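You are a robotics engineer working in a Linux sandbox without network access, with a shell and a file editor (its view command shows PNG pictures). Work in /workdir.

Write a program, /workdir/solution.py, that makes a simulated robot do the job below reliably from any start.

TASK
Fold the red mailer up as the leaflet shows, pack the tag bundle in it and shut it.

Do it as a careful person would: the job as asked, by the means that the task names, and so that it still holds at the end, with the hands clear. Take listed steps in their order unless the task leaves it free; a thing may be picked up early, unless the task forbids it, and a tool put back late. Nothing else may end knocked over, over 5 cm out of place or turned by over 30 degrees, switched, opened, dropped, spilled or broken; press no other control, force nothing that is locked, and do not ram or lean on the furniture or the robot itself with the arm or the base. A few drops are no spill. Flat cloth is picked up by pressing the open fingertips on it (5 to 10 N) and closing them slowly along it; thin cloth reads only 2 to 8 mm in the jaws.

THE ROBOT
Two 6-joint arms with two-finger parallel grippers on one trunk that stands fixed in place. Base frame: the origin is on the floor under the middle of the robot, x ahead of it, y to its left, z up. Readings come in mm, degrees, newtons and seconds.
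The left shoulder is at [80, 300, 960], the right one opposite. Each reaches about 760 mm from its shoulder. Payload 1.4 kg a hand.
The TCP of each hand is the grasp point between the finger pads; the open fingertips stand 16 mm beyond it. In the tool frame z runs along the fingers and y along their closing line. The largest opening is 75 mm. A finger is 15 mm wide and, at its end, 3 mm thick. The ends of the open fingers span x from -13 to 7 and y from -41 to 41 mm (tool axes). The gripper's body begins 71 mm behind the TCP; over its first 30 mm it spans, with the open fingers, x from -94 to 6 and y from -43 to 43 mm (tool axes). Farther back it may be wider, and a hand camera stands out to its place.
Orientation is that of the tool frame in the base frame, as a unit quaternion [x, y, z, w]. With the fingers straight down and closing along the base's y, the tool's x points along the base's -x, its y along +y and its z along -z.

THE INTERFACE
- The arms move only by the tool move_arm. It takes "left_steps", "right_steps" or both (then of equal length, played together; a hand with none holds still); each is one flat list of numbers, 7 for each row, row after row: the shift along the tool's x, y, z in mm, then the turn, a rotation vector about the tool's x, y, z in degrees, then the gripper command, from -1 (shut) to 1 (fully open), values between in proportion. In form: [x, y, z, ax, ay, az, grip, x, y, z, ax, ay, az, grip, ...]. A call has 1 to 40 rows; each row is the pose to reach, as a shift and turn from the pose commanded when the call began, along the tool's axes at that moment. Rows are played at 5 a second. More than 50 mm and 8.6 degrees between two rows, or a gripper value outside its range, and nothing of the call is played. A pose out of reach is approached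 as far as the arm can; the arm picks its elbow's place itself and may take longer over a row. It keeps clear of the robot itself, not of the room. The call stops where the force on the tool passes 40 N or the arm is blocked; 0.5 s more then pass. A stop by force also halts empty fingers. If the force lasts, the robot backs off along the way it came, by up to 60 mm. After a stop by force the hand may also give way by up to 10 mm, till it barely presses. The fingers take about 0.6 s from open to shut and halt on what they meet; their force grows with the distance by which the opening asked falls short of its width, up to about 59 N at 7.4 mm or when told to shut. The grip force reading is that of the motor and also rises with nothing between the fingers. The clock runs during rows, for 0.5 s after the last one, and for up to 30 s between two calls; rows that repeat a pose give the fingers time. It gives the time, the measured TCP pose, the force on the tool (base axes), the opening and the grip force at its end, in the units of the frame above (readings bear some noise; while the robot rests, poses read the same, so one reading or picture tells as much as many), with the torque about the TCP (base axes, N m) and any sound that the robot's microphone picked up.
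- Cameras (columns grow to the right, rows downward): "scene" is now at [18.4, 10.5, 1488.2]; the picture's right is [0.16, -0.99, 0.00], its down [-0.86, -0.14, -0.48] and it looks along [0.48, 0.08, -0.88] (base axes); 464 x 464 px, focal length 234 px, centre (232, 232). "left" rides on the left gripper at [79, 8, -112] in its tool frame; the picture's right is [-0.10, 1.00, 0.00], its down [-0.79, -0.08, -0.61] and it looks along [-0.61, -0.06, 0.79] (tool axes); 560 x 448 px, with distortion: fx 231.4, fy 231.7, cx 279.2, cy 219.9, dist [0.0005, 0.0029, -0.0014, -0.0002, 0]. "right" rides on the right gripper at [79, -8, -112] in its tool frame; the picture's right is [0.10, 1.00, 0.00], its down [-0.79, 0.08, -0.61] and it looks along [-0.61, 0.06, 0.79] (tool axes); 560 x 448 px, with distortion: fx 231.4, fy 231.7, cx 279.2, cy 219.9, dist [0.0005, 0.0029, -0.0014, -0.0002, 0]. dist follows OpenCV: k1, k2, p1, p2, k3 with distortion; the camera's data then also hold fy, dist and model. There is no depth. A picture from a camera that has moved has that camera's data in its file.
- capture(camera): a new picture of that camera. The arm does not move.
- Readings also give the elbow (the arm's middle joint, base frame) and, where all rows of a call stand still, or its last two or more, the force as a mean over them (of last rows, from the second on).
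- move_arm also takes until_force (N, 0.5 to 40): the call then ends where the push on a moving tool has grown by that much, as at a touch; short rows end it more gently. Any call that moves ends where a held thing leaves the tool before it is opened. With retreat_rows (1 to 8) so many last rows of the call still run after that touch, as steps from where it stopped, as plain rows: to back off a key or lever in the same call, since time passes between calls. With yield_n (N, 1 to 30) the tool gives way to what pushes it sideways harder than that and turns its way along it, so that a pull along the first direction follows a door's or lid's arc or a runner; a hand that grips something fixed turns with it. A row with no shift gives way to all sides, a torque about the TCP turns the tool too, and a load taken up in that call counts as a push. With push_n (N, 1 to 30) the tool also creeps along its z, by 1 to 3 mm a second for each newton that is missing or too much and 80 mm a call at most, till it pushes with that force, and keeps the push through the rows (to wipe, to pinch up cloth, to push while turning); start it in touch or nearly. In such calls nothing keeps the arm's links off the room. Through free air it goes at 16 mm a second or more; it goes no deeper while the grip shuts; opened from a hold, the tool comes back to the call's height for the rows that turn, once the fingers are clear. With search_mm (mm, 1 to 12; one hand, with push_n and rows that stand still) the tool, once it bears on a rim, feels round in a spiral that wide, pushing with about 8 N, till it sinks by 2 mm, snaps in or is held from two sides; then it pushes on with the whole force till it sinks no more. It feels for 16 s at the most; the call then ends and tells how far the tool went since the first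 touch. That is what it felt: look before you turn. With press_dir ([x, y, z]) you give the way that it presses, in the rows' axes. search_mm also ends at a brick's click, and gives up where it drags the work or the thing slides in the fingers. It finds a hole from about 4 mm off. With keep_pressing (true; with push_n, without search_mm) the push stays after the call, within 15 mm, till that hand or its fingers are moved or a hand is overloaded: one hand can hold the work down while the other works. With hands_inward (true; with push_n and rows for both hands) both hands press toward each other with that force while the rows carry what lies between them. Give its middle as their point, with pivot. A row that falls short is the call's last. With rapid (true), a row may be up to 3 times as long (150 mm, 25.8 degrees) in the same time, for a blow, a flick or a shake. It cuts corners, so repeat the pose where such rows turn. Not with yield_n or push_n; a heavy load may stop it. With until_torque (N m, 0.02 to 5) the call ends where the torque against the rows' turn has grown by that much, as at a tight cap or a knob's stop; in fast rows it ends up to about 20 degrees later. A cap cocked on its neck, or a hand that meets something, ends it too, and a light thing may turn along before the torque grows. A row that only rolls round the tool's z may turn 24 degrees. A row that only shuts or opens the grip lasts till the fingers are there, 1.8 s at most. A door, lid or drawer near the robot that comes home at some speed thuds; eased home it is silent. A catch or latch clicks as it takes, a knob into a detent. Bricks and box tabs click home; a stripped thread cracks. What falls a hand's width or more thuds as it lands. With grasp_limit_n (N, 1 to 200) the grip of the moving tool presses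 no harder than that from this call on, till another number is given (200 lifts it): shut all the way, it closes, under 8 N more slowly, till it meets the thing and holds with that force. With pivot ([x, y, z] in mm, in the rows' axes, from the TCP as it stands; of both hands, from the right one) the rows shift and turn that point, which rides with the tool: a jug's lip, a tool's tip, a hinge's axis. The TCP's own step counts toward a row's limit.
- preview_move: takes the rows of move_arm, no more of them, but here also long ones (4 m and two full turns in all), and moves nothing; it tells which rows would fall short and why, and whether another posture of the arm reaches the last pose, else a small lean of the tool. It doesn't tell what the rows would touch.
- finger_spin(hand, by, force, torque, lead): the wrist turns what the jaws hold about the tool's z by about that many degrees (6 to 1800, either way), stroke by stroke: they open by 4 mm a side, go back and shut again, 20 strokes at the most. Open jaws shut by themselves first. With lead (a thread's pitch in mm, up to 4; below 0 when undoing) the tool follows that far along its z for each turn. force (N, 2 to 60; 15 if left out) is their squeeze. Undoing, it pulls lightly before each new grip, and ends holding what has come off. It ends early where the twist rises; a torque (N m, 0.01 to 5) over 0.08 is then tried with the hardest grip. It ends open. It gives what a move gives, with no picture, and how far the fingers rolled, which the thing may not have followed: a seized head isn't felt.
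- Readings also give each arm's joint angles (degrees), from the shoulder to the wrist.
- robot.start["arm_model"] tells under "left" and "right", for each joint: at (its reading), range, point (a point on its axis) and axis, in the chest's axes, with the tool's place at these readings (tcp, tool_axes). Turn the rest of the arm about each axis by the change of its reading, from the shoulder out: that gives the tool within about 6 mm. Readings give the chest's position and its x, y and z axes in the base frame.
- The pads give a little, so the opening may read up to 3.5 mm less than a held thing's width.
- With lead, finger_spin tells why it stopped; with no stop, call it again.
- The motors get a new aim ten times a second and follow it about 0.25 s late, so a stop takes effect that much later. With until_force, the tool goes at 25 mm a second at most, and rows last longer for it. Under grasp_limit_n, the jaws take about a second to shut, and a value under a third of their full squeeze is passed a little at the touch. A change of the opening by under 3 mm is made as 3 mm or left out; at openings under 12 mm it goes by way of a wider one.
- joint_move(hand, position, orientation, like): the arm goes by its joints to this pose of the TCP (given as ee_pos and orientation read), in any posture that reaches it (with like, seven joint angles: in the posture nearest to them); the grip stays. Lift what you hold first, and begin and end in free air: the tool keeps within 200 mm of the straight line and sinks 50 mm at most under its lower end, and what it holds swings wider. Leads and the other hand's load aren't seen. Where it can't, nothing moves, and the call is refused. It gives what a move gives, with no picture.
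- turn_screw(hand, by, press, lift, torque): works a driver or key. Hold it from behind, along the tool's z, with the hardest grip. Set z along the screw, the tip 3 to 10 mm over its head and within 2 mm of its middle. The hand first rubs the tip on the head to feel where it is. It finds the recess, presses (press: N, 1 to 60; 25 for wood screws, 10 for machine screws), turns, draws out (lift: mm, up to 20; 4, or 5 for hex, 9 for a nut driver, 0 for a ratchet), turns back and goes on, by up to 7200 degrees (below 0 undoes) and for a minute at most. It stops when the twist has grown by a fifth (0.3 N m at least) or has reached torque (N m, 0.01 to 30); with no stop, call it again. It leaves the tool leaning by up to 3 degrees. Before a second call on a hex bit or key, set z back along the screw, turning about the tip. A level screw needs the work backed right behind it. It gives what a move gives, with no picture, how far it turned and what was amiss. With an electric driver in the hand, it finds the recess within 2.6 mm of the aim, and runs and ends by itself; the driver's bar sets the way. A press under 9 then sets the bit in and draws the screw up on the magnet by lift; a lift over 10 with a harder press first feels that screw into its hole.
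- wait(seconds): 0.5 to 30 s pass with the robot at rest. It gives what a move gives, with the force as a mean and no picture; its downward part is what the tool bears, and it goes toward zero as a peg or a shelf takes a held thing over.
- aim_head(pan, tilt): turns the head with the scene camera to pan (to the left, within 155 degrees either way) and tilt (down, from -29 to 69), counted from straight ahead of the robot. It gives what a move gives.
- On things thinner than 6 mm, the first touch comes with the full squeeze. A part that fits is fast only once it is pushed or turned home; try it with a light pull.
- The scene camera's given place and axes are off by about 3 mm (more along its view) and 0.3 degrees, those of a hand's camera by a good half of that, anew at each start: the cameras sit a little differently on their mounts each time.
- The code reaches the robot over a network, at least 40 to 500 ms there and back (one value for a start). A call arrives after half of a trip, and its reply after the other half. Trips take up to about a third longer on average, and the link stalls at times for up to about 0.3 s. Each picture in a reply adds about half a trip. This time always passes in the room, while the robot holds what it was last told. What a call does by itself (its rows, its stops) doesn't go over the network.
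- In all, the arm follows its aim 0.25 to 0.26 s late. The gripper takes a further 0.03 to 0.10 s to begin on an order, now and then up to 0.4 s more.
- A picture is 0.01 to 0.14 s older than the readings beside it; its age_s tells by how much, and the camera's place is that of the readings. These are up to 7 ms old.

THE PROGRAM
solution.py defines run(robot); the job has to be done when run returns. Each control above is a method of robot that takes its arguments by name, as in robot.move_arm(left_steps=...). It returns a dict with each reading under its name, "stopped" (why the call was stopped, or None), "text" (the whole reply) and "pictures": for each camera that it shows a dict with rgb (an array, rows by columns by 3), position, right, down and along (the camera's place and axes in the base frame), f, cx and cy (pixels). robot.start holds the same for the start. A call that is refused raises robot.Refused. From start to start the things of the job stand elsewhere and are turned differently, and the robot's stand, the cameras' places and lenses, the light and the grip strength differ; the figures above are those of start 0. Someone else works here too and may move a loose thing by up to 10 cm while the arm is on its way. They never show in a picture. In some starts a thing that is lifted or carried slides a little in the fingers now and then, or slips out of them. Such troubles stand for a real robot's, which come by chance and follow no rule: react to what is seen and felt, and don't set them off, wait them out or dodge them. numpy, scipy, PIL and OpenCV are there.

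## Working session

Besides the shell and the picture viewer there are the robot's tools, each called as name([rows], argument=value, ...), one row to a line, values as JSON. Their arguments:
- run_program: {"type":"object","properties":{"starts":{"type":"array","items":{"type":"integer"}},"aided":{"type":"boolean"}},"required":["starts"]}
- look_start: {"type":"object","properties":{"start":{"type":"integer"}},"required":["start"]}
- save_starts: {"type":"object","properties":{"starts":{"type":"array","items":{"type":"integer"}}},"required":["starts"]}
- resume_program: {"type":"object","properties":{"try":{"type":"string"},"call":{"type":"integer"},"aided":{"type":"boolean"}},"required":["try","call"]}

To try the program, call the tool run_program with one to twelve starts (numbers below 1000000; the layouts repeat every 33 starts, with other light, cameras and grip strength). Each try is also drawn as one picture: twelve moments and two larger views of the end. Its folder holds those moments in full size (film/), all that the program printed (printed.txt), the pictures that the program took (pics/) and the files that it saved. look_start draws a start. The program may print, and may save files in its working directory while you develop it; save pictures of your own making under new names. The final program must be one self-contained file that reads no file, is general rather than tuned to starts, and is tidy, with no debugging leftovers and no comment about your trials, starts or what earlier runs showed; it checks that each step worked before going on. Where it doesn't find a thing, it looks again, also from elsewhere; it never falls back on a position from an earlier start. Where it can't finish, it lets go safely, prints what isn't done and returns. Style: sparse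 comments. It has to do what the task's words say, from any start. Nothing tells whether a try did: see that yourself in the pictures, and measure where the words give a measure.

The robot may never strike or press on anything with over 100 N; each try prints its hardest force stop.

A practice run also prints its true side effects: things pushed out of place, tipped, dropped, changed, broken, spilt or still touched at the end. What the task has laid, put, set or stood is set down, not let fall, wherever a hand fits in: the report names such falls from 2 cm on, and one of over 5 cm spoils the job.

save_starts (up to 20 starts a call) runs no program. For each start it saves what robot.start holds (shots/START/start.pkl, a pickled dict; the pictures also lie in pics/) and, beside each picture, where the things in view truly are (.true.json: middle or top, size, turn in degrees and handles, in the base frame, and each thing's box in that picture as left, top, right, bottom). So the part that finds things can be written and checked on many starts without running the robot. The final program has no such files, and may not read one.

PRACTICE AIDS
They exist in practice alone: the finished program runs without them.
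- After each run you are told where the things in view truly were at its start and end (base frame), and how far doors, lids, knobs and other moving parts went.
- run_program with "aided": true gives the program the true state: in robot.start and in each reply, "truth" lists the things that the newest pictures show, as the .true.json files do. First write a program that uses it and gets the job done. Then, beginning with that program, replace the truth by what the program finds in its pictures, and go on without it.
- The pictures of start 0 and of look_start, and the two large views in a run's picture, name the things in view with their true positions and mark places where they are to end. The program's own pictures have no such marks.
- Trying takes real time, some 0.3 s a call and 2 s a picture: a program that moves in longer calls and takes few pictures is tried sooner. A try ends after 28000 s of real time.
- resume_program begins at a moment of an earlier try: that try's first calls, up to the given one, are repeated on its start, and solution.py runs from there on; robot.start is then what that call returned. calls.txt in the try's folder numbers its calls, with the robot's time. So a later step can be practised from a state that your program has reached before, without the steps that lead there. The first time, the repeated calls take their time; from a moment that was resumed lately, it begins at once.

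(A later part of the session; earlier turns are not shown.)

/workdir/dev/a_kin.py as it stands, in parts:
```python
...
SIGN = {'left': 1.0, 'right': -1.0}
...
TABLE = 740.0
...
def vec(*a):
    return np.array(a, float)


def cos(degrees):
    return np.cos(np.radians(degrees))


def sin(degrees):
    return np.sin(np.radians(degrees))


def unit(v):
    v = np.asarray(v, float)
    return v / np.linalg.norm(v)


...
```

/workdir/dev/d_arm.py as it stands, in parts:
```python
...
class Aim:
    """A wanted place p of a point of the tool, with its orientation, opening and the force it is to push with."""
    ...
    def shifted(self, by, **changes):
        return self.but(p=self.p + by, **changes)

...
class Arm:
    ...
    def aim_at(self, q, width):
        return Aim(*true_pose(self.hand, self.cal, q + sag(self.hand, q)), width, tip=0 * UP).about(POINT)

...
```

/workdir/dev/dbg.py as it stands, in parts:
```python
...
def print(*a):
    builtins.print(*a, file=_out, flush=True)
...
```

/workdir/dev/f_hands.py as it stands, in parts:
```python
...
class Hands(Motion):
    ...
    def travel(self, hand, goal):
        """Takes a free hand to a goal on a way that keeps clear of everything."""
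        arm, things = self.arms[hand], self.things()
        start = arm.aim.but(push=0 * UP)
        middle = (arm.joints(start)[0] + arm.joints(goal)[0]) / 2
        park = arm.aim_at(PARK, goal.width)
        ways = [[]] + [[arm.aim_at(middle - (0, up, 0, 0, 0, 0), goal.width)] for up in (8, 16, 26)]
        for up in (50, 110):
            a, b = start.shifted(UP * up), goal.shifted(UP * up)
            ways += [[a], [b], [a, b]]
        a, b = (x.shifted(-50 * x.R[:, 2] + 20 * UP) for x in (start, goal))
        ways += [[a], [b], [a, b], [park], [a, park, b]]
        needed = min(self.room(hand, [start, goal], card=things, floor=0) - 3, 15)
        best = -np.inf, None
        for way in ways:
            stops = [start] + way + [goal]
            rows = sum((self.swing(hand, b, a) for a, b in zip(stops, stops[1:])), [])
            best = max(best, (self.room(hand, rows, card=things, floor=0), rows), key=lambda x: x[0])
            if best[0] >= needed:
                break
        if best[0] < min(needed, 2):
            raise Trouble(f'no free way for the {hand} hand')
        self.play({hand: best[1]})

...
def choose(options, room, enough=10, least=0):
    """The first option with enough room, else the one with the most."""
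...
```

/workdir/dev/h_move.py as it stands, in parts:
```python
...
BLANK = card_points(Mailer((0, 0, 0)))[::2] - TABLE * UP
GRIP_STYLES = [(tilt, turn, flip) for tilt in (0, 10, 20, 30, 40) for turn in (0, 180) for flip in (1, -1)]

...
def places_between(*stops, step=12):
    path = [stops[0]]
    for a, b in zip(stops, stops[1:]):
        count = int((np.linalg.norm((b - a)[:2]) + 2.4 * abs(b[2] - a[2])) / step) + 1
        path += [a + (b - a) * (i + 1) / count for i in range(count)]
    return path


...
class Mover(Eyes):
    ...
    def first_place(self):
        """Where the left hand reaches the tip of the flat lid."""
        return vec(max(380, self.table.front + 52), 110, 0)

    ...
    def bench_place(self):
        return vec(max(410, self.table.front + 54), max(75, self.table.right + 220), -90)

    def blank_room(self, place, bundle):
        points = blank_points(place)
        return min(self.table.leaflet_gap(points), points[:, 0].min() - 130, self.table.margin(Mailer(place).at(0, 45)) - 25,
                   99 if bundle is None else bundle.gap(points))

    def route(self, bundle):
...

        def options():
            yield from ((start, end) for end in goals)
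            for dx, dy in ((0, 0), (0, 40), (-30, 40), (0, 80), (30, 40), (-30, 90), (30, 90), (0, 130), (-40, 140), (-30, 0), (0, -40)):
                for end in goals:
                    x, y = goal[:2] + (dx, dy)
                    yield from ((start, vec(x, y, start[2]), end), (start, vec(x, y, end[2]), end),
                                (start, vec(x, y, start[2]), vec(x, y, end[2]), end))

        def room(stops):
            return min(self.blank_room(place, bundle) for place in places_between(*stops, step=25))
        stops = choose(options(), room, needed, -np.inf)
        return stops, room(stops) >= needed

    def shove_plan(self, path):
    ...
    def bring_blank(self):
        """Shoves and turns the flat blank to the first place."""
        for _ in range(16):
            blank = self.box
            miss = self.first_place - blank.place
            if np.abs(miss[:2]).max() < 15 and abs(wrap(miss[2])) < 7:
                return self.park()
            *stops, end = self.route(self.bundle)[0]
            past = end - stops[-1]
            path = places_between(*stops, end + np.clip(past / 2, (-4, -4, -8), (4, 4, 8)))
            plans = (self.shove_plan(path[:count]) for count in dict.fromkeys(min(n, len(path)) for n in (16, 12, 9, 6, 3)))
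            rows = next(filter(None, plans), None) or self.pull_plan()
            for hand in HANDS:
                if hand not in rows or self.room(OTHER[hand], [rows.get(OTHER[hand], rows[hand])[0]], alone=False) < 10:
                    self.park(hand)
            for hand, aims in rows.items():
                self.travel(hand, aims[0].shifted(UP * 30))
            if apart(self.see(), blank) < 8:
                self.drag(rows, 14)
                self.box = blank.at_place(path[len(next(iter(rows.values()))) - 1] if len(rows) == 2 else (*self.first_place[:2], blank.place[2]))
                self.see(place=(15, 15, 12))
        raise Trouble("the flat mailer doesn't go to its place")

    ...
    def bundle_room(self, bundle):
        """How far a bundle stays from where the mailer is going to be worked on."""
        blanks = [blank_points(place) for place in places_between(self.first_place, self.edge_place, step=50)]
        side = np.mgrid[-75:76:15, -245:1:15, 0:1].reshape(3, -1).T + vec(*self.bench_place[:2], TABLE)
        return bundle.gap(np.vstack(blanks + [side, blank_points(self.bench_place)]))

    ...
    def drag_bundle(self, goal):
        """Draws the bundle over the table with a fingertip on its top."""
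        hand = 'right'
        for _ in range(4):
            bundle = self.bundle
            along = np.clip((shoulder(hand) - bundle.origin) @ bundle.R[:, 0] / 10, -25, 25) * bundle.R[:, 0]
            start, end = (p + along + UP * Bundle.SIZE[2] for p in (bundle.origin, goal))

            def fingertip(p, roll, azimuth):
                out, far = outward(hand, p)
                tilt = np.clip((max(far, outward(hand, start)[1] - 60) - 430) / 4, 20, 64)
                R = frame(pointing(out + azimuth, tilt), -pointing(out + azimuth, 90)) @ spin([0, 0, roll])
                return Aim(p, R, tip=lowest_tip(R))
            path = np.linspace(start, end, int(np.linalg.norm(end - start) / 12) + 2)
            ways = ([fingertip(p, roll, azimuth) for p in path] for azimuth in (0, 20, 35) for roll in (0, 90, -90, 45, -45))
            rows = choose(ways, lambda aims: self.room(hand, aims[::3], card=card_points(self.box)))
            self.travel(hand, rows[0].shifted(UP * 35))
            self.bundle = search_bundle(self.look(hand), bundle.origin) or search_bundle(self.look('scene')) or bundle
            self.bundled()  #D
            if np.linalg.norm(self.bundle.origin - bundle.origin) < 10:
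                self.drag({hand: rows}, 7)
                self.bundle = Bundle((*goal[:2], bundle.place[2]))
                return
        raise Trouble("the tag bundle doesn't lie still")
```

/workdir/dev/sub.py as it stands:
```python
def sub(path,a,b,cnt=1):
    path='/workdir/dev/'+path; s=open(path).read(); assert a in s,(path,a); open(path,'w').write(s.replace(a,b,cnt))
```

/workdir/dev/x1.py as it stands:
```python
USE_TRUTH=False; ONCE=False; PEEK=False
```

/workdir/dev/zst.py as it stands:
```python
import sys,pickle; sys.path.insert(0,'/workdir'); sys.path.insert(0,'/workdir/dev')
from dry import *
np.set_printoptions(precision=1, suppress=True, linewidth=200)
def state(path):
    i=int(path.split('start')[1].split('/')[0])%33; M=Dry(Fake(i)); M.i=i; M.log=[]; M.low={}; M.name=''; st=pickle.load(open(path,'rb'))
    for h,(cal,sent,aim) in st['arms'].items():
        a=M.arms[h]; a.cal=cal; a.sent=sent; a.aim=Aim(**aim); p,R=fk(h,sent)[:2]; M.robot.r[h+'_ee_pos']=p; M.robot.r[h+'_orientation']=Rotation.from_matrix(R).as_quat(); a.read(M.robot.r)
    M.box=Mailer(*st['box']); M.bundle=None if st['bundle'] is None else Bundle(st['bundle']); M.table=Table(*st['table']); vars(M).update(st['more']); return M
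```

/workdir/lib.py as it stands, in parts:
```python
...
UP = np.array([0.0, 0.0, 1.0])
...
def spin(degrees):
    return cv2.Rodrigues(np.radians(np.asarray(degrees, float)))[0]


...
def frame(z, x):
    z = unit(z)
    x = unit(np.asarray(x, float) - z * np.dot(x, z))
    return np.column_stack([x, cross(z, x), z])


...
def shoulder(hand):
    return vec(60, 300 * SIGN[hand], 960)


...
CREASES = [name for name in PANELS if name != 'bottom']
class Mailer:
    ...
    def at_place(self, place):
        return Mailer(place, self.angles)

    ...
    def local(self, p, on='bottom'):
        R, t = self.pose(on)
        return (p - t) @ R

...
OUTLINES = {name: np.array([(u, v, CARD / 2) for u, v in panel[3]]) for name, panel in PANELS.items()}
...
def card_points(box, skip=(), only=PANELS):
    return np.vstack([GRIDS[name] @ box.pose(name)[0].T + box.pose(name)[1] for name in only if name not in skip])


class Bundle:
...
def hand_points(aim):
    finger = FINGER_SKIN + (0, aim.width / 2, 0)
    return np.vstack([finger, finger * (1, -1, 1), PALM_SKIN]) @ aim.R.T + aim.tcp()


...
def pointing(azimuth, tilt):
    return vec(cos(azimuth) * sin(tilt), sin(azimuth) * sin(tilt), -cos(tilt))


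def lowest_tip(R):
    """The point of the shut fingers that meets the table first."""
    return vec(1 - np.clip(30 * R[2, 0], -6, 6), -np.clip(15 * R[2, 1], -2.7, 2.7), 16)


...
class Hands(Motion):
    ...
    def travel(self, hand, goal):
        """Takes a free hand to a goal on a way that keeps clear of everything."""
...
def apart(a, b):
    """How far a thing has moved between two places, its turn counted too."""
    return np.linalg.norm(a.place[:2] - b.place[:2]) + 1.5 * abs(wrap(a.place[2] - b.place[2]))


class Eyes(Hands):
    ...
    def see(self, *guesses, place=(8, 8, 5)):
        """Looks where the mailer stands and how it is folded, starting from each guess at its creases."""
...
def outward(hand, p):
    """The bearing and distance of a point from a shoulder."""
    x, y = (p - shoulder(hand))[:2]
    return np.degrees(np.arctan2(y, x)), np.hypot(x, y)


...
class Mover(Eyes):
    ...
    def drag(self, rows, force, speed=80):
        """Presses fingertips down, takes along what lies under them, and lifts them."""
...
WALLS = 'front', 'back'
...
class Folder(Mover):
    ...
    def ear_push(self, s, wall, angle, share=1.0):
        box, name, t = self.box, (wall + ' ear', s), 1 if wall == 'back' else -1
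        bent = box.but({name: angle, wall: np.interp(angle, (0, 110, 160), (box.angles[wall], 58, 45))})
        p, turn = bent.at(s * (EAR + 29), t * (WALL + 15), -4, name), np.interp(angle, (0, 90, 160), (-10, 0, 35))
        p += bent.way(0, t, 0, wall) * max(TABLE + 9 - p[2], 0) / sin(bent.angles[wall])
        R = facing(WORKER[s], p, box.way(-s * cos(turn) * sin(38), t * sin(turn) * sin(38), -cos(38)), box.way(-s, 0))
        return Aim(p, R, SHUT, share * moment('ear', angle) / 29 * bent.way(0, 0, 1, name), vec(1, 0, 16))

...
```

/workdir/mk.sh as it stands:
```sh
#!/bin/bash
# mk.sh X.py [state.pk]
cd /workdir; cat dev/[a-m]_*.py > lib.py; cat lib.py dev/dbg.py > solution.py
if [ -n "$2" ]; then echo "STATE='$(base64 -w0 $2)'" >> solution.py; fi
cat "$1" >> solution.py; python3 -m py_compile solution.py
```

```bash
cd /workdir && cat > dev/x3.py <<'EOF'
USE_TRUTH=False; ONCE=True; PEEK=True
def main(M,S):
    hand='right'
    for roll,more,width,force,off in ((0,0,0,7,0),(0,0,0,14,0),(0,0,0,3,0),(0,-8,0,7,0),(90,0,0,7,0),(0,0,16,7,0),(0,10,0,7,0),(0,6,0,7,45),(0,0,0,7,0)):
        S.capture(camera='scene'); t=S.bundle; b=Bundle((*t['centre'][:2],t['yaw'])); 
        along = np.clip((shoulder(hand) - b.origin) @ b.R[:, 0] / 10, -25, 25) * b.R[:, 0]
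        start=b.origin+along+UP*22; out,far=outward(hand,start); d=pointing(out,90)
        if off: start=start+d*off-UP*6; far+=off*0.5
        tilt=np.clip((far-430)/4+more,20,64)
        R = frame(pointing(out, tilt), -pointing(out, 90)) @ spin([0, 0, roll])
        tip=lowest_tip(R)
        rows=[Aim(start-d*x,R,width,tip=tip) for x in (0,6,12,18)]
        try:
            M.travel(hand,rows[0].shifted(UP*35)); M.drag({hand:rows},force)
        except Trouble as e: print(e)
        S.capture(camera='right'); print(roll,round(tilt),width,force,off,np.subtract(S.bundle['centre'],t['centre']),S.bundle['yaw']-t['yaw'])
        M.bundle=None
EOF
./mk.sh dev/x3.py runs/100_start23/state7.pk
```

```text
(no output)
```

resume_program(try="100_start23", call=345, aided=true)

```text
start 23: the program ran to its end; ended at 677 s after 54 calls; force stops 0; side effects: none; picture: runs/105_start23/film.png
truly, at the start (base frame, mm): red mailer middle [500.0, 230.0, 741.0], turned -139.0 degrees; tag bundle middle [678.0, -84.0, 751.0], turned 133.0 degrees; red mailer inside top [502.0, 227.0, 742.0], turned -139.0 degrees; red mailer right front ear middle [381.0, 217.0, 741.0], turned to -0.0 degrees (shut 90.0, open 0.0); red mailer right wall top middle [401.0, 144.0, 741.0], turned to -0.0 degrees (shut 90.0, open 0.0); red mailer right inner wall middle [382.0, 128.0, 741.0], turned to -0.0 degrees (shut 90.0, open 0.0); red mailer right outer wall middle [421.0, 161.0, 741.0], turned to -0.0 degrees (shut 90.0, open 0.0); red mailer front wall middle [454.0, 282.0, 741.0], turned to 0.0 degrees (shut 90.0, open 0.0); red mailer right back ear middle [470.0, 114.0, 741.0], turned to 0.0 degrees (shut 90.0, open 0.0); red mailer back wall middle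 [545.0, 177.0, 741.0], turned to -0.0 degrees (shut 90.0, open 0.0); red mailer left outer wall middle [579.0, 298.0, 741.0], turned to -0.0 degrees (shut 90.0, open 0.0); red mailer right lid wing middle [523.0, 66.0, 741.0], turned to 0.0 degrees (shut 90.0, open 0.0); red mailer left wall top middle [598.0, 315.0, 741.0], turned to -0.0 degrees (shut 90.0, open 0.0); red mailer lid middle [590.0, 125.0, 741.0], turned to -0.0 degrees (shut 90.0, open 0.0); red mailer left back ear middle [618.0, 243.0, 741.0], turned to 0.0 degrees (shut 90.0, open 0.0); red mailer left inner wall middle [617.0, 331.0, 741.0], turned to 0.0 degrees (shut 90.0, open 0.0)
truly, at the end (base frame, mm): red mailer middle [424.0, 82.0, 741.0], turned -91.0 degrees; tag bundle middle [677.0, -84.0, 751.0], turned 133.0 degrees; red mailer inside top [428.0, 82.0, 742.0], turned -91.0 degrees; red mailer right lid wing middle [483.0, -9.0, 832.0], turned to -0.4 degrees (shut 90.0, open 0.0); red mailer lid middle [484.0, 81.0, 831.0], turned to -17.4 degrees (shut 90.0, open 0.0); red mailer tuck flap middle [504.0, 80.0, 893.0], turned to 1.1 degrees (shut 90.0, open 0.0); red mailer right wall top middle [422.0, 3.0, 788.0], turned to 92.5 degrees (shut 90.0, open 0.0); red mailer back wall middle [470.0, 81.0, 765.0], turned to 89.3 degrees (shut 90.0, open 0.0); red mailer left lid wing middle [486.0, 170.0, 832.0], turned to 0.2 degrees (shut 90.0, open 0.0); red mailer front wall middle [377.0, 83.0, 764.0], turned to 89.3 degrees (shut 90.0, open 0.0); red mailer left inner wall middle [425.0, 158.0, 766.0], turned to 93.0 degrees (shut 90.0, open 0.0); red mailer left wall top middle [425.0, 161.0, 788.0], turned to 86.1 degrees (shut 90.0, open 0.0); mailer leaflet middle [829.0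, 212.0, 882.0], turned -83.0 degrees
truly, parts that move: red mailer right front ear turns from 90 (shut) to 0 (open) degrees: -0 at the start, -0 to -0 on the way, -0 at the end; red mailer right wall top turns from 90 (shut) to 0 (open) degrees: -0 at the start, -0 to 92.5 on the way, 92.5 at the end; red mailer right inner wall turns from 90 (shut) to 0 (open) degrees: -0 at the start, -0 to -0 on the way, -0 at the end; red mailer right outer wall turns from 90 (shut) to 0 (open) degrees: -0 at the start, -0 to -0 on the way, -0 at the end; red mailer front wall turns from 90 (shut) to 0 (open) degrees: 0 at the start, 0 to 89.3 on the way, 89.3 at the end; red mailer right back ear turns from 90 (shut) to 0 (open) degrees: 0 at the start, 0 to 0 on the way, 0 at the end; red mailer back wall turns from 90 (shut) to 0 (open) degrees: -0 at the start, -0 to 89.3 on the way, 89.3 at the end; red mailer left outer wall turns from 90 (shut) to 0 (open) degrees: -0 at the start, -0 to -0 on the way, -0 at the end
```

```bash
cd /workdir && ./o | cut -c1-220
```

```text
runs/105_start23
0 54 0 7 0 [0. 0. 0.] 0.0
0 54 0 14 0 [0. 0. 0.] 0.0
0 54 0 3 0 [0. 0. 0.] 0.0
0 46 0 7 0 [0. 0. 0.] 0.0
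90 54 0 7 0 [-1.  0.  0.] 0.0
0 54 16 7 0 [0. 0. 0.] 0.0
0 64 0 7 0 [0. 0. 0.] 0.0
0 64 0 7 45 [0. 0. 0.] 0.0
0 54 0 7 0 [0. 0. 0.] 0.0
== end call 399 t=676 cpu=1
```

```bash
cd /workdir && cut -c1-230 runs/100_start24/out.txt | tail -32; cat dry.sh; sed -n 1,200p dev/dry.py
```

```text
 30 clear_bundle s [331.  22. -56.] e[-0.4 -0.9  0.1] 0.93/300 
   31 bundle [ 273.  -207.   -91.5] 0.72 [-2.1 -0.9 -0.7] ([279.0, -206.0, 751.0], 0)
 36 bring_blank slr [333.  23. -56.] e[ 1.2  0.3 -0.1] 0.98/458 
 42 bring_blank slr [365.  86. -22.] e[ 1.1  1.  -0.2] 0.96/469 
Trouble: no free way for the right hand
    43 travel:831 < bring_blank:1181 < prepare:1920 < attempt:1966 [ 18.   -6.6  20.9  20.2  40.6 120.5  31.5  27.1 106.9]
 50 stock [363.   84.4 -22.1] [-5.2 -0.3  0. ] table 216 -270 408 [ 594. -158.]
   50 bundle [ 273. -207.  -90.] 0.72 [-0.8 -0.7  1. ] ([279.0, -206.0, 751.0], 0)
 51 calibrate s [363.  84. -22.] e[-0.5  0.1  0. ] 0.94/303 
   sights  l0.90/224/3 l0.99/230/4 l0.99/190/2 r0.99/199/1 r0.98/283/2 r0.98/266/4 s0.93/302/5 cost 33.6 n 124 shift [-4.4 -4.1 -0.1  0.6 -0.2 -0.1]
 67 stock [363.1  84.3 -22.2] [-5.  -0.4  0. ] table 216 -270 406 [ 592. -156.]
   67 bundle [ 272. -207.  -90.] 0.72 [-2.  -0.6  1. ] ([279.0, -206.0, 751.0], 0)
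Trouble: no free way for the right hand
    68 travel:831 < bring_blank:1181 < prepare:1920 < attempt:1966 [  1.9  -7.3  21.3  20.7  38.6 120.7  31.5  27.2 168.2]
 73 stock [362.9  83.8 -22.2] [-5.2 -0.9  0. ] table 216 -270 406 [ 592. -158.]
   73 bundle [ 272. -207.  -90.] 0.73 [-1.8 -0.1  1. ] ([279.0, -206.0, 751.0], 0)
 74 calibrate s [363.  84. -22.] e[-0.3  0.3 -0. ] 0.94/304 
   sights  l0.88/186/1 l1.00/250/1 l0.99/169/1 r1.00/178/0 r0.99/167/2 r0.99/227/1 s0.93/302/4 cost 53.0 n 166 shift [-4.8 -4.  -0.1  0.1 -0.2 -0.1  0.1  0.3  0. ]
 90 stock [362.7  84.4 -22.1] [-5.4 -0.4  0. ] table 216 -270 406 [ 592. -158.]
   90 bundle [ 272. -207.  -90.] 0.71 [-1.6 -0.6  1. ] ([279.0, -206.0, 751.0], 0)
Trouble: no free way for the right hand
    91 travel:831 < bring_blank:1181 < prepare:1920 < attempt:1966 [  1.9  -7.1  21.4  20.8  38.3 121.   31.5  27.2 168.8]
 96 stock [362.3  84.  -22.2] [-5.8 -0.7  0. ] table 216 -270 406 [ 592. -158.]
   96 bundle [ 272.  -207.   -91.5] 0.72 [-1.2 -0.3 -0.5] ([279.0, -206.0, 751.0], 0)
 97 calibrate s [362.  84. -22.] e[-0.1 -0.1  0. ] 0.92/298 
   sights  l0.86/222/1 l0.99/266/1 l0.97/257/2 r0.99/243/1 r0.98/219/1 r0.97/280/1 s0.93/300/2 cost 66.3 n 208 shift [-4.7 -4.2 -0.1  0.2 -0.4 -0.1  0.2  0.1  0.  -0.1  0.4 -0. ]
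 113 stock [362.1  84.3 -22.2] [-5.9 -0.4  0. ] table 216 -270 404 [ 592. -158.]
   113 bundle [ 272. -207.  -90.] 0.72 [-1.1 -0.6  1. ] ([279.0, -206.0, 751.0], 0)
Trouble: no free way for the right hand
    114 travel:831 < bring_blank:1181 < prepare:1920 < attempt:1966 [  1.9  -7.1  21.4  20.8  37.8 120.3  31.5  27.2 169.1]
Not done: finding the things, back wall, front wall, left ears, right ears, right side wall, left side wall, packing the tag bundle, right wing, left wing, shutting the lid
== end call 116 t=236 cpu=17
export OMP_NUM_THREADS=1; cd /workdir
python3 dev/dry.py ${1:-99} $(seq 0 2 32) > v/d1.txt 2>&1 & python3 dev/dry.py ${1:-99} $(seq 1 2 32) > v/d2.txt 2>&1; wait
cat v/d1.txt v/d2.txt | sed 's/The mailer is packed and shut./OK/; s/v3 v3 //; s/v5 v5 //; s/calls=.*//; s/carry\[[^]]*-90.\] OK/OK/; s/drag/d/g; s/Trouble: [^F]*//' | cut -c1-220
import sys,pickle,time,traceback,builtins; sys.path.insert(0,'/workdir')
import lib
from lib import *
np.set_printoptions(precision=0, suppress=True, linewidth=200)
T=pickle.load(open('/workdir/dev/tables.pk','rb')); L=pickle.load(open('/workdir/dev/layouts.pk','rb'))
GN='margin links h1 h2 bodyH bodyL floor card leaflet'.split()
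class Fake:
    Refused=KeyError
    def __init__(s,i):
        s.start=pickle.load(open(f'/workdir/shots/{i}/start.pkl','rb')); s.r={k:v for k,v in s.start.items() if k!='pictures'}; s.r['text']='heard: click'; s.n=0; s.rows=0
    def move_arm(s,**kw):
        s.n+=1
        for h in HANDS:
            if h+'_steps' in kw:
                rows=np.array(kw[h+'_steps']).reshape(-1,7); s.rows+=len(rows); prev=np.zeros(7)
                for r in rows:
                    if np.linalg.norm(r[:3]-prev[:3])>50 or np.linalg.norm(rotvec(spin(prev[3:6]).T@spin(r[3:6])))>8.6: raise KeyError(f'row too long {r-prev}')
                    prev=r
                R=Rotation.from_quat(s.r[h+'_orientation']).as_matrix(); s.r[h+'_ee_pos']=np.array(s.r[h+'_ee_pos'])+R@r[:3]; s.r[h+'_orientation']=Rotation.from_matrix(R@spin(r[3:6])).as_quat(); s.r[h+'_gripper_width']=(r[6]+1)*37.5
        return s.r
    def wait(s,**kw): return s.r
    def joint_move(s,**kw): return s.r
class Dry(Job):
    def __getattr__(s,n):
        if n in('peek','bundled','override'): return lambda *a:None
        raise AttributeError(n)
    def troubled(s): raise
    def skipped(s,k,name): s.name=name; return k>s.stop
    def see(s,*g,place=None):
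        if g: s.box=s.box.but(g[s.__dict__.pop('pick',0)])
        return s.box
    def turn_wing(s,k): super().turn_wing(k); s.pick=1
    def look(s,c): return None
    def find_bundle(s): return s.bundle
    def check_hold(s): pass
    def survey(s):
        s.play({h:s.swing(h,a.aim_at(PARK,SHUT)) for h,a in s.arms.items()})
        t=T[s.i]; s.box=Mailer(L[s.i]['m']); s.bundle=Bundle(L[s.i]['b']); r={6:-170,16:-170,26:-270}.get(s.i,round((t[1]+20)/50)*50-20); s.table=Table(t[0],r,r+680,t[3])
    def calibrate(s,n):
        s.park()
        for h in HANDS:
            v=s.viewpoints(h,n,[]); s.log.append(f'v{len(v)}')
            for a in v: s.travel(h,a)
            s.park(h)
    def drag(s,rows,f): s.log.append(f'drag{len(rows)}:{len(list(rows.values())[0])}'); super().drag(rows,f)
    def carry_bundle(s,goal):
        ok=super().carry_bundle(goal)
        if ok: s.log.append(f'carry{goal.place}')
        return ok
    def play(s,rows,**o):
        for i in range(max(map(len,rows.values()))):
            now={h:rows[h][min(i,len(rows[h])-1)] if h in rows else s.arms[h].aim for h in HANDS}
            if i%2==0 and s.table or s.table and i==max(map(len,rows.values()))-1:
                for h in rows:
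                    s.room(h,[now[h]],now[OTHER[h]]); who=next(f.name for f in traceback.extract_stack()[::-1] if f.name not in('play','go','together','travel','park','let_go'))
                    for n,g in zip(GN,s.gaps):
                        if g<(4 if n in('margin','links','bodyH','bodyL') else 2): k=(s.name[:9],who,h[0],n); s.low[k]=min(s.low.get(k,99),g)
        super().play(rows,**o)
def one(i,stop=99):
    M=Dry(Fake(i)); M.i=i; M.log=[]; M.low={}; M.stop=stop; t=time.time()
    lib.search_bundle=lambda *a,**k:M.bundle; lib.print=lambda *a:M.log.append(' '.join(map(str,a))[:40])
    try: M.work()
    except Exception as e:
        M.log.append(f'FAIL {M.name} {e!r} '+'<'.join(f'{f.name}' for f in traceback.extract_tb(e.__traceback__)[::-1][:6])+str(M.gaps))
    builtins.print(i,f'xe={T[i][0]:.0f}',' '.join(M.log),f'calls={M.robot.n} rows={M.robot.rows} cpu={time.time()-t:.0f}',''.join(f'\n      {" ".join(k)} {v:.0f}' for k,v in M.low.items()),flush=True)
if __name__=='__main__':
    stop=int(sys.argv[1])
    for i in map(int,sys.argv[2:]): one(i,stop)
```

```bash
cd /workdir && grep -n "SIGN =\|def shoulder" -A1 dev/a_kin.py && python3 - <<'EOF'
import sys; sys.path.insert(0,'dev')
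from sub import sub
sub('f_hands.py','''        ways += [[a], [b], [a, b], [park], [a, park, b]]
''','''        ways += [[a], [b], [a, b], [park], [a, park, b]]
        for x, y, z in ((0, 70, 30), (0, 140, 50), (-50, 100, 40), (60, 100, 40)):
            a, b = (end.shifted(vec(x, y * SIGN[hand], z)) for end in (start, goal))
            ways += [[a], [b], [a, b]]
        ways += [[arm.aim_at(middle + x, goal.width)] for x in np.random.default_rng(0).normal(0, 22, (40, 6))]
''')
sub('h_move.py','''        def options():
            yield from ((start, end) for end in goals)
            for dx, dy in ((0, 0), (0, 40), (-30, 40), (0, 80), (30, 40), (-30, 90), (30, 90), (0, 130), (-40, 140), (-30, 0), (0, -40)):
                for end in goals:
                    x, y = goal[:2] + (dx, dy)
                    yield from ((start, vec(x, y, start[2]), end), (start, vec(x, y, end[2]), end),
                                (start, vec(x, y, start[2]), vec(x, y, end[2]), end))

        def room(stops):
            return min(self.blank_room(place, bundle) for place in places_between(*stops, step=25))
        stops = choose(options(), room, needed, -np.inf)
        return stops, room(stops) >= needed
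''','''        options = [(start, end) for end in goals] + [
            (start, *[vec(goal[0] + x, goal[1] + y, start[2] + share * (end[2] - start[2])) for share in shares], end)
            for end in goals for x in (-35, 0, 30, 60, 90) for y in (-40, 0, 40, 85, 130) for shares in ((0,), (0.5,), (1,), (0, 1))]

        def room(stops):
            return min(self.blank_room(place, bundle) for place in places_between(*stops, step=25))
        stops = choose(sorted(options, key=self.effort), room, needed, -np.inf)
        return stops, room(stops) >= needed

    def effort(self, stops):
        """A route's length, and more for flaps that droop beyond the table's edge and catch on it as they come back."""
        x, _, turn = np.array(places_between(*stops)).T
        depth = np.clip([(OUTLINES[name][:, :2] @ [cos(turn), -sin(turn)]).max(0) + x - self.table.front for name in CREASES], -15, 15)
        return 12 * len(x) + 3 * (depth - np.minimum.accumulate(depth, axis=1)).max(1).sum()
''')
sub('h_move.py','''        for _ in range(16):
            blank = self.box
''','''        caught = False
        for _ in range(20):
            blank = self.box
''')
sub('h_move.py','''                self.drag(rows, 14)
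                self.box = blank.at_place(path[len(next(iter(rows.values()))) - 1] if len(rows) == 2 else (*self.first_place[:2], blank.place[2]))
                self.see(place=(15, 15, 12))
''','''                self.drag({hand: aims[::-3][::-1] if caught and len(aims) > 6 and len(aims) % 3 == 1 else aims for hand, aims in rows.items()}, 14, 240 if caught else 80)
                self.box = planned = blank.at_place(path[len(rows['left']) - 1] if len(rows) == 2 else (*self.first_place[:2], blank.place[2]))
                caught = apart(self.see(place=(15, 15, 12)), planned) > 0.6 * apart(blank, planned) > 25
''')
sub('h_move.py','''            along = np.clip((shoulder(hand) - bundle.origin) @ bundle.R[:, 0] / 10, -25, 25) * bundle.R[:, 0]
            start, end = (p + along + UP * Bundle.SIZE[2] for p in (bundle.origin, goal))

            def fingertip(p, roll, azimuth):
                out, far = outward(hand, p)
                tilt = np.clip((max(far, outward(hand, start)[1] - 60) - 430) / 4, 20, 64)
                R = frame(pointing(out + azimuth, tilt), -pointing(out + azimuth, 90)) @ spin([0, 0, roll])
                return Aim(p, R, tip=lowest_tip(R))
            path = np.linspace(start, end, int(np.linalg.norm(end - start) / 12) + 2)
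            ways = ([fingertip(p, roll, azimuth) for p in path] for azimuth in (0, 20, 35) for roll in (0, 90, -90, 45, -45))
            rows = choose(ways, lambda aims: self.room(hand, aims[::3], card=card_points(self.box)))
''','''            pull = unit(goal - bundle.origin) * min(np.linalg.norm(goal - bundle.origin), 140)
            hooks = [bundle.R @ spot for spot in HOOKS if bundle.R @ unit(spot * np.eye(3)[int(abs(spot[0]) < 50)]) @ unit(pull) < -0.6]
            tops = [bundle.R @ vec(u, 0, Bundle.SIZE[2]) for u in (-25, 25)]
            starts = [p for group in (hooks, tops) for p in sorted(bundle.origin + group, key=lambda p: outward(hand, p)[1])[:2]]

            def fingertip(p, start, roll, azimuth):
                out, far = outward(hand, p)
                tilt = np.clip((max(far, outward(hand, start)[1] - 60) - 430) / 4, 20, 66)
                R = frame(pointing(out + azimuth, tilt), -pointing(out + azimuth, 90)) @ spin([0, 0, roll])
                return Aim(p, R, tip=lowest_tip(R))
            ways = ([fingertip(start + pull * t, start, roll, azimuth) for t in np.linspace(0, 1, 13)]
                    for start in starts for azimuth in (0, 20, -15) for roll in (30, -30, 55, -55, 90, -90))
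            rows = choose(ways, lambda aims: self.room(hand, aims[::3], card=card_points(self.box)), 3)
''')
sub('h_move.py','''self.bundle = Bundle((*goal[:2], bundle.place[2]))''','''self.bundle = Bundle(bundle.place + pull)''')
sub('h_move.py','''"""Draws the bundle over the table with a fingertip on its top."""''','''"""Draws the bundle toward a place with a fingertip hooked over its far edge, or else on its top."""''')
sub('h_move.py','''GRIP_STYLES =''','''HOOKS = [vec(u, k * 37, 19) for u in (-30, 0, 30) for k in (-1, 1)] + [vec(u, 0, 19) for u in (-62, 62)]
GRIP_STYLES =''')
sub('h_move.py','''        side = np.mgrid[-75:76:15, -245:1:15, 0:1].reshape(3, -1).T + vec(*self.bench_place[:2], TABLE)
''','''        side = np.mgrid[-135:136:15, -255:1:15, 0:1].reshape(3, -1).T
        side = side[np.abs(side[:, 0]) < 60 - 0.33 * side[:, 1]] + vec(*self.bench_place[:2], TABLE)
''')
EOF
./mk.sh dev/x1.py; cd dev; python3 - <<'EOF'
from zst import *
M=state('/workdir/runs/100_start29/state4.pk')
for wall in WALLS:
  for a in (-27,0,30,60,100):
    aim=M.ear_push(1,wall,a,0); P=M.box.local(hand_points(aim)); P=P[P[:,2]<27]
    print(wall,a,[(int(u),round(np.abs(P[np.abs(P[:,0]-u)<15,1]).max(initial=0))) for u in range(105,280,30)])
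EOF
```

```text
14:SIGN = {'left': 1.0, 'right': -1.0}
15-OTHER = {'left': 'right', 'right': 'left'}
--
71:def shoulder(hand):
72-    return vec(60, 300 * SIGN[hand], 960)
front -27 [(105, 84), (135, 83), (165, 77), (195, 104), (225, 98), (255, 95)]
front 0 [(105, 69), (135, 68), (165, 64), (195, 73), (225, 87), (255, 84)]
front 30 [(105, 50), (135, 48), (165, 52), (195, 58), (225, 71), (255, 0)]
front 60 [(105, 37), (135, 37), (165, 0), (195, 0), (225, 59), (255, 0)]
front 100 [(105, 0), (135, 0), (165, 0), (195, 0), (225, 0), (255, 0)]
back -27 [(105, 81), (135, 87), (165, 99), (195, 108), (225, 128), (255, 0)]
back 0 [(105, 65), (135, 71), (165, 79), (195, 91), (225, 110), (255, 111)]
back 30 [(105, 50), (135, 59), (165, 67), (195, 79), (225, 98), (255, 0)]
back 60 [(105, 43), (135, 46), (165, 0), (195, 0), (225, 0), (255, 0)]
back 100 [(105, 0), (135, 0), (165, 0), (195, 0), (225, 0), (255, 0)]
```

```bash
cd /workdir && python3 - <<'EOF'
import sys; sys.path.insert(0,'dev')
from sub import sub
sub('h_move.py','''aims[::-3][::-1] if caught and len(aims) > 6 and len(aims) % 3 == 1 else aims for''','''aims[:-1:3] + aims[-1:] if caught else aims for''')
EOF
./mk.sh dev/x1.py; (bash dry.sh 2>&1 | grep -v alongs | sed 's/carry\[[^]]*\]/c/g; s/d2:[0-9]* /d/g' | tr '\n' ';' ) ; echo; sed -n '/== 5/,$p' runs/100_start27/out.txt | cut -c1-420 | head -30; grep -h -o "out of reach[^]]*" runs/*/out.txt | cut -c1-200 | sort | uniq -c | sort -rn | head
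```

```text
0 xe=222 c c c FAIL finding the things TypeError('Dry.d() takes 3 positional arguments but 4 were given') bring_blank<prepare<attempt<work<one[ 64. 114.  66.  7;2 xe=318 d1:13 c FAIL finding the things TypeError('Dry.d() takes 3 positional arguments but 4 were given') bring_blank<prepare<attempt<work<one[ 32. 110.  81.  69. 201. 216.  81.  99. 194.] ;4 xe=220 c FAIL finding the things TypeError('Dry.d() takes 3 positional arguments but 4 were given') bring_blank<prepare<attempt<work<one[ 52.  74.  61.  77. 114. 205. 108.  99. 173.] ;6 xe=270 c FAIL finding the things TypeError('Dry.d() takes 3 positional arguments but 4 were given') bring_blank<prepare<attempt<work<one[ 22. 149.  86.  89. 167. 173.  50.  99. 202.] ;8 xe=319 c FAIL finding the things TypeError('Dry.d() takes 3 positional arguments but 4 were given') bring_blank<prepare<attempt<work<one[ 42.  95.  62.  74. 129. 203. 102.  99. 289.] ;10 xe=318 c FAIL finding the things TypeError('Dry.d() takes 3 positional arguments but 4 were given') bring_blank<prepare<attempt<work<one[ 65. 110.  60.  92. 119. 210. 103.  99. 278.] ;12 xe=270 c FAIL finding the things TypeError('Dry.d() takes 3 positional arguments but 4 were given') bring_blank<prepare<attempt<work<one[ 65.  92.  62.  89.  80. 170. 104.  99. 299.] ;14 xe=319 c FAIL finding the things TypeError('Dry.d() takes 3 positional arguments but 4 were given') bring_blank<prepare<attempt<work<one[ 47. 139.  73. 111. 146. 201.  83.  99. 255.] ;16 xe=269 c FAIL finding the things TypeError('Dry.d() takes 3 positional arguments but 4 were given') bring_blank<prepare<attempt<work<one[ 34. 144.  80. 129. 197. 205.  65.  99. 175.] ;18 xe=369 FAIL finding the things TypeError('Dry.d() takes 3 positional arguments but 4 were given') bring_blank<prepare<attempt<work<one[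 64. 121.  70.  89. 179. 200.  52.  99. 284.] ;20 xe=417 c c c FAIL finding the things TypeError('Dry.d() takes 3 positional arguments but 4 were given') bring_blank<prepare<attempt<work<one[ 35. 16;22 xe=372 d1:13 FAIL finding the things TypeError('Dry.d() takes 3 positional arguments but 4 were given') bring_blank<prepare<attempt<work<one[ 34. 114.  65.  83. 209. 201.  50.  99. 218.] ;24 xe=221 c FAIL finding the things TypeError('Dry.d() takes 3 positional arguments but 4 were given') bring_blank<prepare<attempt<work<one[ 57. 101.  52.  77.  96. 178.  86.  99. 202.] ;26 xe=322 FAIL finding the things TypeError('Dry.d() takes 3 positional arguments but 4 were given') bring_blank<prepare<attempt<work<one[ 33.  31.  48.  43. 233. 228.  75.  99. 188.] ;28 xe=320 FAIL finding the things TypeError('Dry.d() takes 3 positional arguments but 4 were given') bring_blank<prepare<attempt<work<one[ 25.  61.  55.  62. 144. 203. 108.  99. 245.] ;/workdir/lib.py:46: RuntimeWarning: invalid value encountered in divide;  return v / np.linalg.norm(v);30 xe=419 d1:13 FAIL finding the things ValueError('operands could not be broadcast together with shapes (3,) (0,) ') d_bundle<clear_bundle<prepare<attempt<work<one[-47. 602. 465. 601. 350. 262.  92.  99.  91.] ;32 xe=269 c FAIL finding the things TypeError('Dry.d() takes 3 positional arguments but 4 were given') bring_blank<prepare<attempt<work<one[ 30. 123.  60.  97. 180. 212.  95.  99. 194.] ;1 xe=371 c FAIL finding the things TypeError('Dry.d() takes 3 positional arguments but 4 were given') bring_blank<prepare<attempt<work<one[ 37. 165.  92. 140. 180. 191.  50.  99. 298.] ;3 xe=269 c FAIL finding the things TypeError('Dry.d() takes 3 positional arguments but 4 were given') bring_blank<prepare<attempt<work<one[ 69. 135.  73. 114. 108. 182.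  82.  99. 259.] ;5 xe=370 d1:13 FAIL finding the things TypeError('Dry.d() takes 3 positional arguments but 4 were given') bring_blank<prepare<attempt<work<one[ 23. 109.  94.  74. 131. 159.  50.  99. 375.] ;7 xe=317 FAIL finding the things TypeError('Dry.d() takes 3 positional arguments but 4 were given') bring_blank<prepare<attempt<work<one[ 61.  80.  57.  53. 118. 223. 108.  99. 261.] ;9 xe=268 c FAIL finding the things TypeError('Dry.d() takes 3 positional arguments but 4 were given') bring_blank<prepare<attempt<work<one[ 58.  73.  71.  75.  80. 167. 106.  99. 302.] ;11 xe=271 c FAIL finding the things TypeError('Dry.d() takes 3 positional arguments but 4 were given') bring_blank<prepare<attempt<work<one[ 68.  96.  76.  61. 139. 221. 102.  99. 181.] ;13 xe=320 c FAIL finding the things TypeError('Dry.d() takes 3 positional arguments but 4 were given') bring_blank<prepare<attempt<work<one[ 60. 130.  63. 102. 176. 229.  90.  99. 208.] ;15 xe=319 c FAIL finding the things TypeError('Dry.d() takes 3 positional arguments but 4 were given') bring_blank<prepare<attempt<work<one[ 33. 125.  79.  95. 209. 215.  73.  99. 214.] ;17 xe=319 c FAIL finding the things TypeError('Dry.d() takes 3 positional arguments but 4 were given') bring_blank<prepare<attempt<work<one[ 39. 127.  74.  89. 183. 194.  50.  99. 218.] ;19 xe=320 d1:13 c FAIL finding the things TypeError('Dry.d() takes 3 positional arguments but 4 were given') bring_blank<prepare<attempt<work<one[ 39. 130.  75.  97. 139. 195.  85.  99. 265.] ;21 xe=319 FAIL finding the things TypeError('Dry.d() takes 3 positional arguments but 4 were given') bring_blank<prepare<attempt<work<one[ 34. 141.  70.  96. 136. 178.  66.  99. 258.] ;23 xe=370 d1:13 FAIL finding the things TypeError('Dry.d() takes 3 positional arguments but 4 were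 given') bring_blank<prepare<attempt<work<one[ 34. 129.  75.  89. 146. 179.  59.  99. 307.] ;25 xe=267 FAIL finding the things TypeError('Dry.d() takes 3 positional arguments but 4 were given') bring_blank<prepare<attempt<work<one[ 27. 106.  58.  86. 191. 224. 104.  99. 137.] ;27 xe=219 c FAIL finding the things TypeError('Dry.d() takes 3 positional arguments but 4 were given') bring_blank<prepare<attempt<work<one[ 37. 131.  76. 106. 152. 177.  50.  99. 155.] ;29 xe=272 c FAIL finding the things TypeError('Dry.d() takes 3 positional arguments but 4 were given') bring_blank<prepare<attempt<work<one[ 47. 123.  62.  81. 166. 195.  59.  99. 160.] ;31 xe=269 c FAIL finding the things TypeError('Dry.d() takes 3 positional arguments but 4 were given') bring_blank<prepare<attempt<work<one[ 72. 131.  72. 100. 146. 200.  71.  99. 211.] ;
== 5 right side wall call 200 t=424 cpu=15
 203 raise_walls sl [412.  77. -90.] e[ 0.5 -1.2 -0.2] 0.86/396 front=56 back=50 lid=-16 Lfe=88 Lbe=90 Ro=-0 Rt=-1? Ri=3? Rfe=91 Rbe=92
 207 raise_walls sl [411.  78. -90.] e[-0.4 -0.3 -0.3] 0.89/366 front=70 back=69 lid=-20 Lfe=88/93 Lbe=90 Ro=1 Rt=-4? Ri=4? Rfe=89 Rbe=91
    alongs [34.1 32.5] [-76.5   1.2  47.5] 44.7
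 210 raise_walls sl [412.  78. -90.] e[ 0.  -0.4 -0.2] 0.79/341 front=90 back=89 lid=-17 Lfe=88 Lbe=90 Ro=1 Rt=-5? Ri=4? Rfe=96/90 Rbe=93
    alongs [33.1 33.4] [-77.7   0.1  37.9] 15.5
 213 raise_walls sl [412.  78. -90.] e[ 0.1 -0.6  0. ] 0.89/486 front=67 back=67 lid=-20 Lfe=87 Lbe=89 Ro=0 Rt=-4? Ri=4? Rfe=90 Rbe=92
 216 raise_walls sl [412.  77. -90.] e[ 0.7 -1.  -0.2] 0.90/406 front=67 back=67 lid=-18 Lfe=87 Lbe=91 Ro=1? Rt=-2? Ri=2? Rfe=90 Rbe=91
 220 raise_walls sl [411.  78. -90.] e[-0.5 -0.4 -0.3] 0.90/346 front=72 back=71 lid=-20 Lfe=87/93 Lbe=91 Ro=1? Rt=-5? Ri=4? Rfe=88 Rbe=90
    alongs [26.5 27.9] [-76.9  -0.3  48. ] 55.3
 223 raise_walls sl [412.  78. -90.] e[ 0.3 -0.  -0.2] 0.82/318 front=90 back=91 lid=-17 Lfe=87/94 Lbe=91 Ro=0 Rt=-4? Ri=5? Rfe=95/90 Rbe=91
    alongs [25.1 27. ] [-76.3  -1.2  41.4] 28.6
 230 lift_side slr [413.  76. -90.] e[ 1.5 -2.2 -0.4] 0.84/445 front=90 back=90 lid=-18 Lfe=87/94 Lbe=93 Ro=-0 Rt=20 Ri=3 Rfe=94 Rbe=91
   ! 237 ['right hand out of reach, approached as far as the arm can: row 5 (row 5: the arm would meet the other arm; short by 5.0 mm and 0.0 degrees)']
Trouble: the arm stopped: out of reach
    237 take:659 < play:644 < together:681 < go:671 < lock_side:1727 < side:1758 < attempt:1966 [ 33.  193.8 136.4 125.   81.8 104.9  31.2  17.2 138.1]
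 243 attempt s [411.  78. -90.] e[-0.3 -1.  -0.6] 0.86/319 front=90? back=81? lid=-19? Lfe=87/92 Lbe=91 Ro=91? Rt=50? Ri=50? Rfe=90? Rbe=86?
 246 raise_walls sl [411.  79. -90.] e[-0.3 -0.4 -0.3] 0.86/395 front=81 back=80 lid=-17 Lfe=87/92 Lbe=91 Ro=90 Rt=45/79 Ri=50/100 Rfe=105? Rbe=86?
 250 raise_walls sl [411.  79. -90.] e[ 0.1 -0.2 -0.2] 0.81/362 front=85 back=80 lid=-17 Lfe=87/92 Lbe=91 Ro=90? Rt=53/79 Ri=50/100 Rfe=109? Rbe=85/90
    alongs [29.3 26.6] [-76.6   3.2  43.6] 35.1
 253 raise_walls sl [411.  80. -90.] e[ 0.3  0.1 -0.1] 0.83/394 front=87 back=90 lid=-16 Lfe=87/92 Lbe=91 Ro=91 Rt=51/82 Ri=50/97 Rfe=109? Rbe=87?
    alongs [32.2 26.4] [-78.3   2.   40.7] 24.6
   ! 259 ['right hand out of reach, approached as far as the arm can: row 4 (row 4: the arm would meet the other arm; short by 4.0 mm and 0.0 degrees)']
Trouble: the arm stopped: out of reach
    259 take:659 < play:644 < together:681 < go:671 < lock_side:1727 < side:1758 < attempt:1966 [ 20.2 119.1  96.9  80.9  90.4 196.3  79.6  21.3 127.4]
 265 attempt s [411.  81. -90.] e[ 0.2 -0.8 -0.1] 0.86/330 front=90? back=81? lid=-19? Lfe=87/92 Lbe=91 Ro=90? Rt=90? Ri=90? Rfe=90? Rbe=90?
 268 raise_walls sl [410.  80. -91.] e[-0.2 -1.1 -0.1] 0.84/361 front=80 back=80 lid=-17 Lfe=87/92 Lbe=91 Ro=90? Rt=90/78 Ri=90/101 Rfe=107? Rbe=101/90
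 272 raise_walls sl [410.  81. -90.] e[ 0.7 -0.5 -0.1] 0.80/350 front=85 back=80 lid=-18 Lfe=86/93 Lbe=91 Ro=90? Rt=90/78 Ri=90/101 Rfe=113? Rbe=106/90
    alongs [28.9 27.2] [-77.6   2.7  43.9] 35.6
 275 raise_walls sl [410.  81. -90.] e[ 0.3 -0.5 -0. ] 0.82/363 front=87 back=90 lid=-16 Lfe=86/93 Lbe=91 Ro=90 Rt=90/82 Ri=90/97 Rfe=113? Rbe=106?
      8 out of reach
      2 out of reach, approached as far as the arm can: row 1 (row 1: the arm would meet the robot's body; short by 11.0 mm and 0.0 degrees)"
      1 out of reach, approached as far as the arm can: row 8 (row 8: the arm would meet the robot's body; short by 4.0 mm and 0.0 degrees)"
      1 out of reach, approached as far as the arm can: row 8 (row 8: joint 4 at its end (1 is at the shoulder); short by 9.0 mm and 1.0 degrees)'
      1 out of reach, approached as far as the arm can: row 8 (row 8: joint 4 at its end (1 is at the shoulder); short by 6.0 mm and 0.0 degrees)'
      1 out of reach, approached as far as the arm can: row 8 (row 8: joint 4 at its end (1 is at the shoulder); short by 13.0 mm and 0.0 degrees)'
      1 out of reach, approached as far as the arm can: row 5 (row 5: the arm would meet the robot's body; short by 5.0 mm and 0.0 degrees)"
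      1 out of reach, approached as far as the arm can: row 5 (row 5: the arm would meet the robot's body; short by 13.0 mm and 1.0 degrees)"
      1 out of reach, approached as far as the arm can: row 5 (row 5: the arm would meet the other arm; short by 9.0 mm and 0.0 degrees)'
      1 out of reach, approached as far as the arm can: row 5 (row 5: the arm would meet the other arm; short by 5.0 mm and 0.0 degrees)'
```

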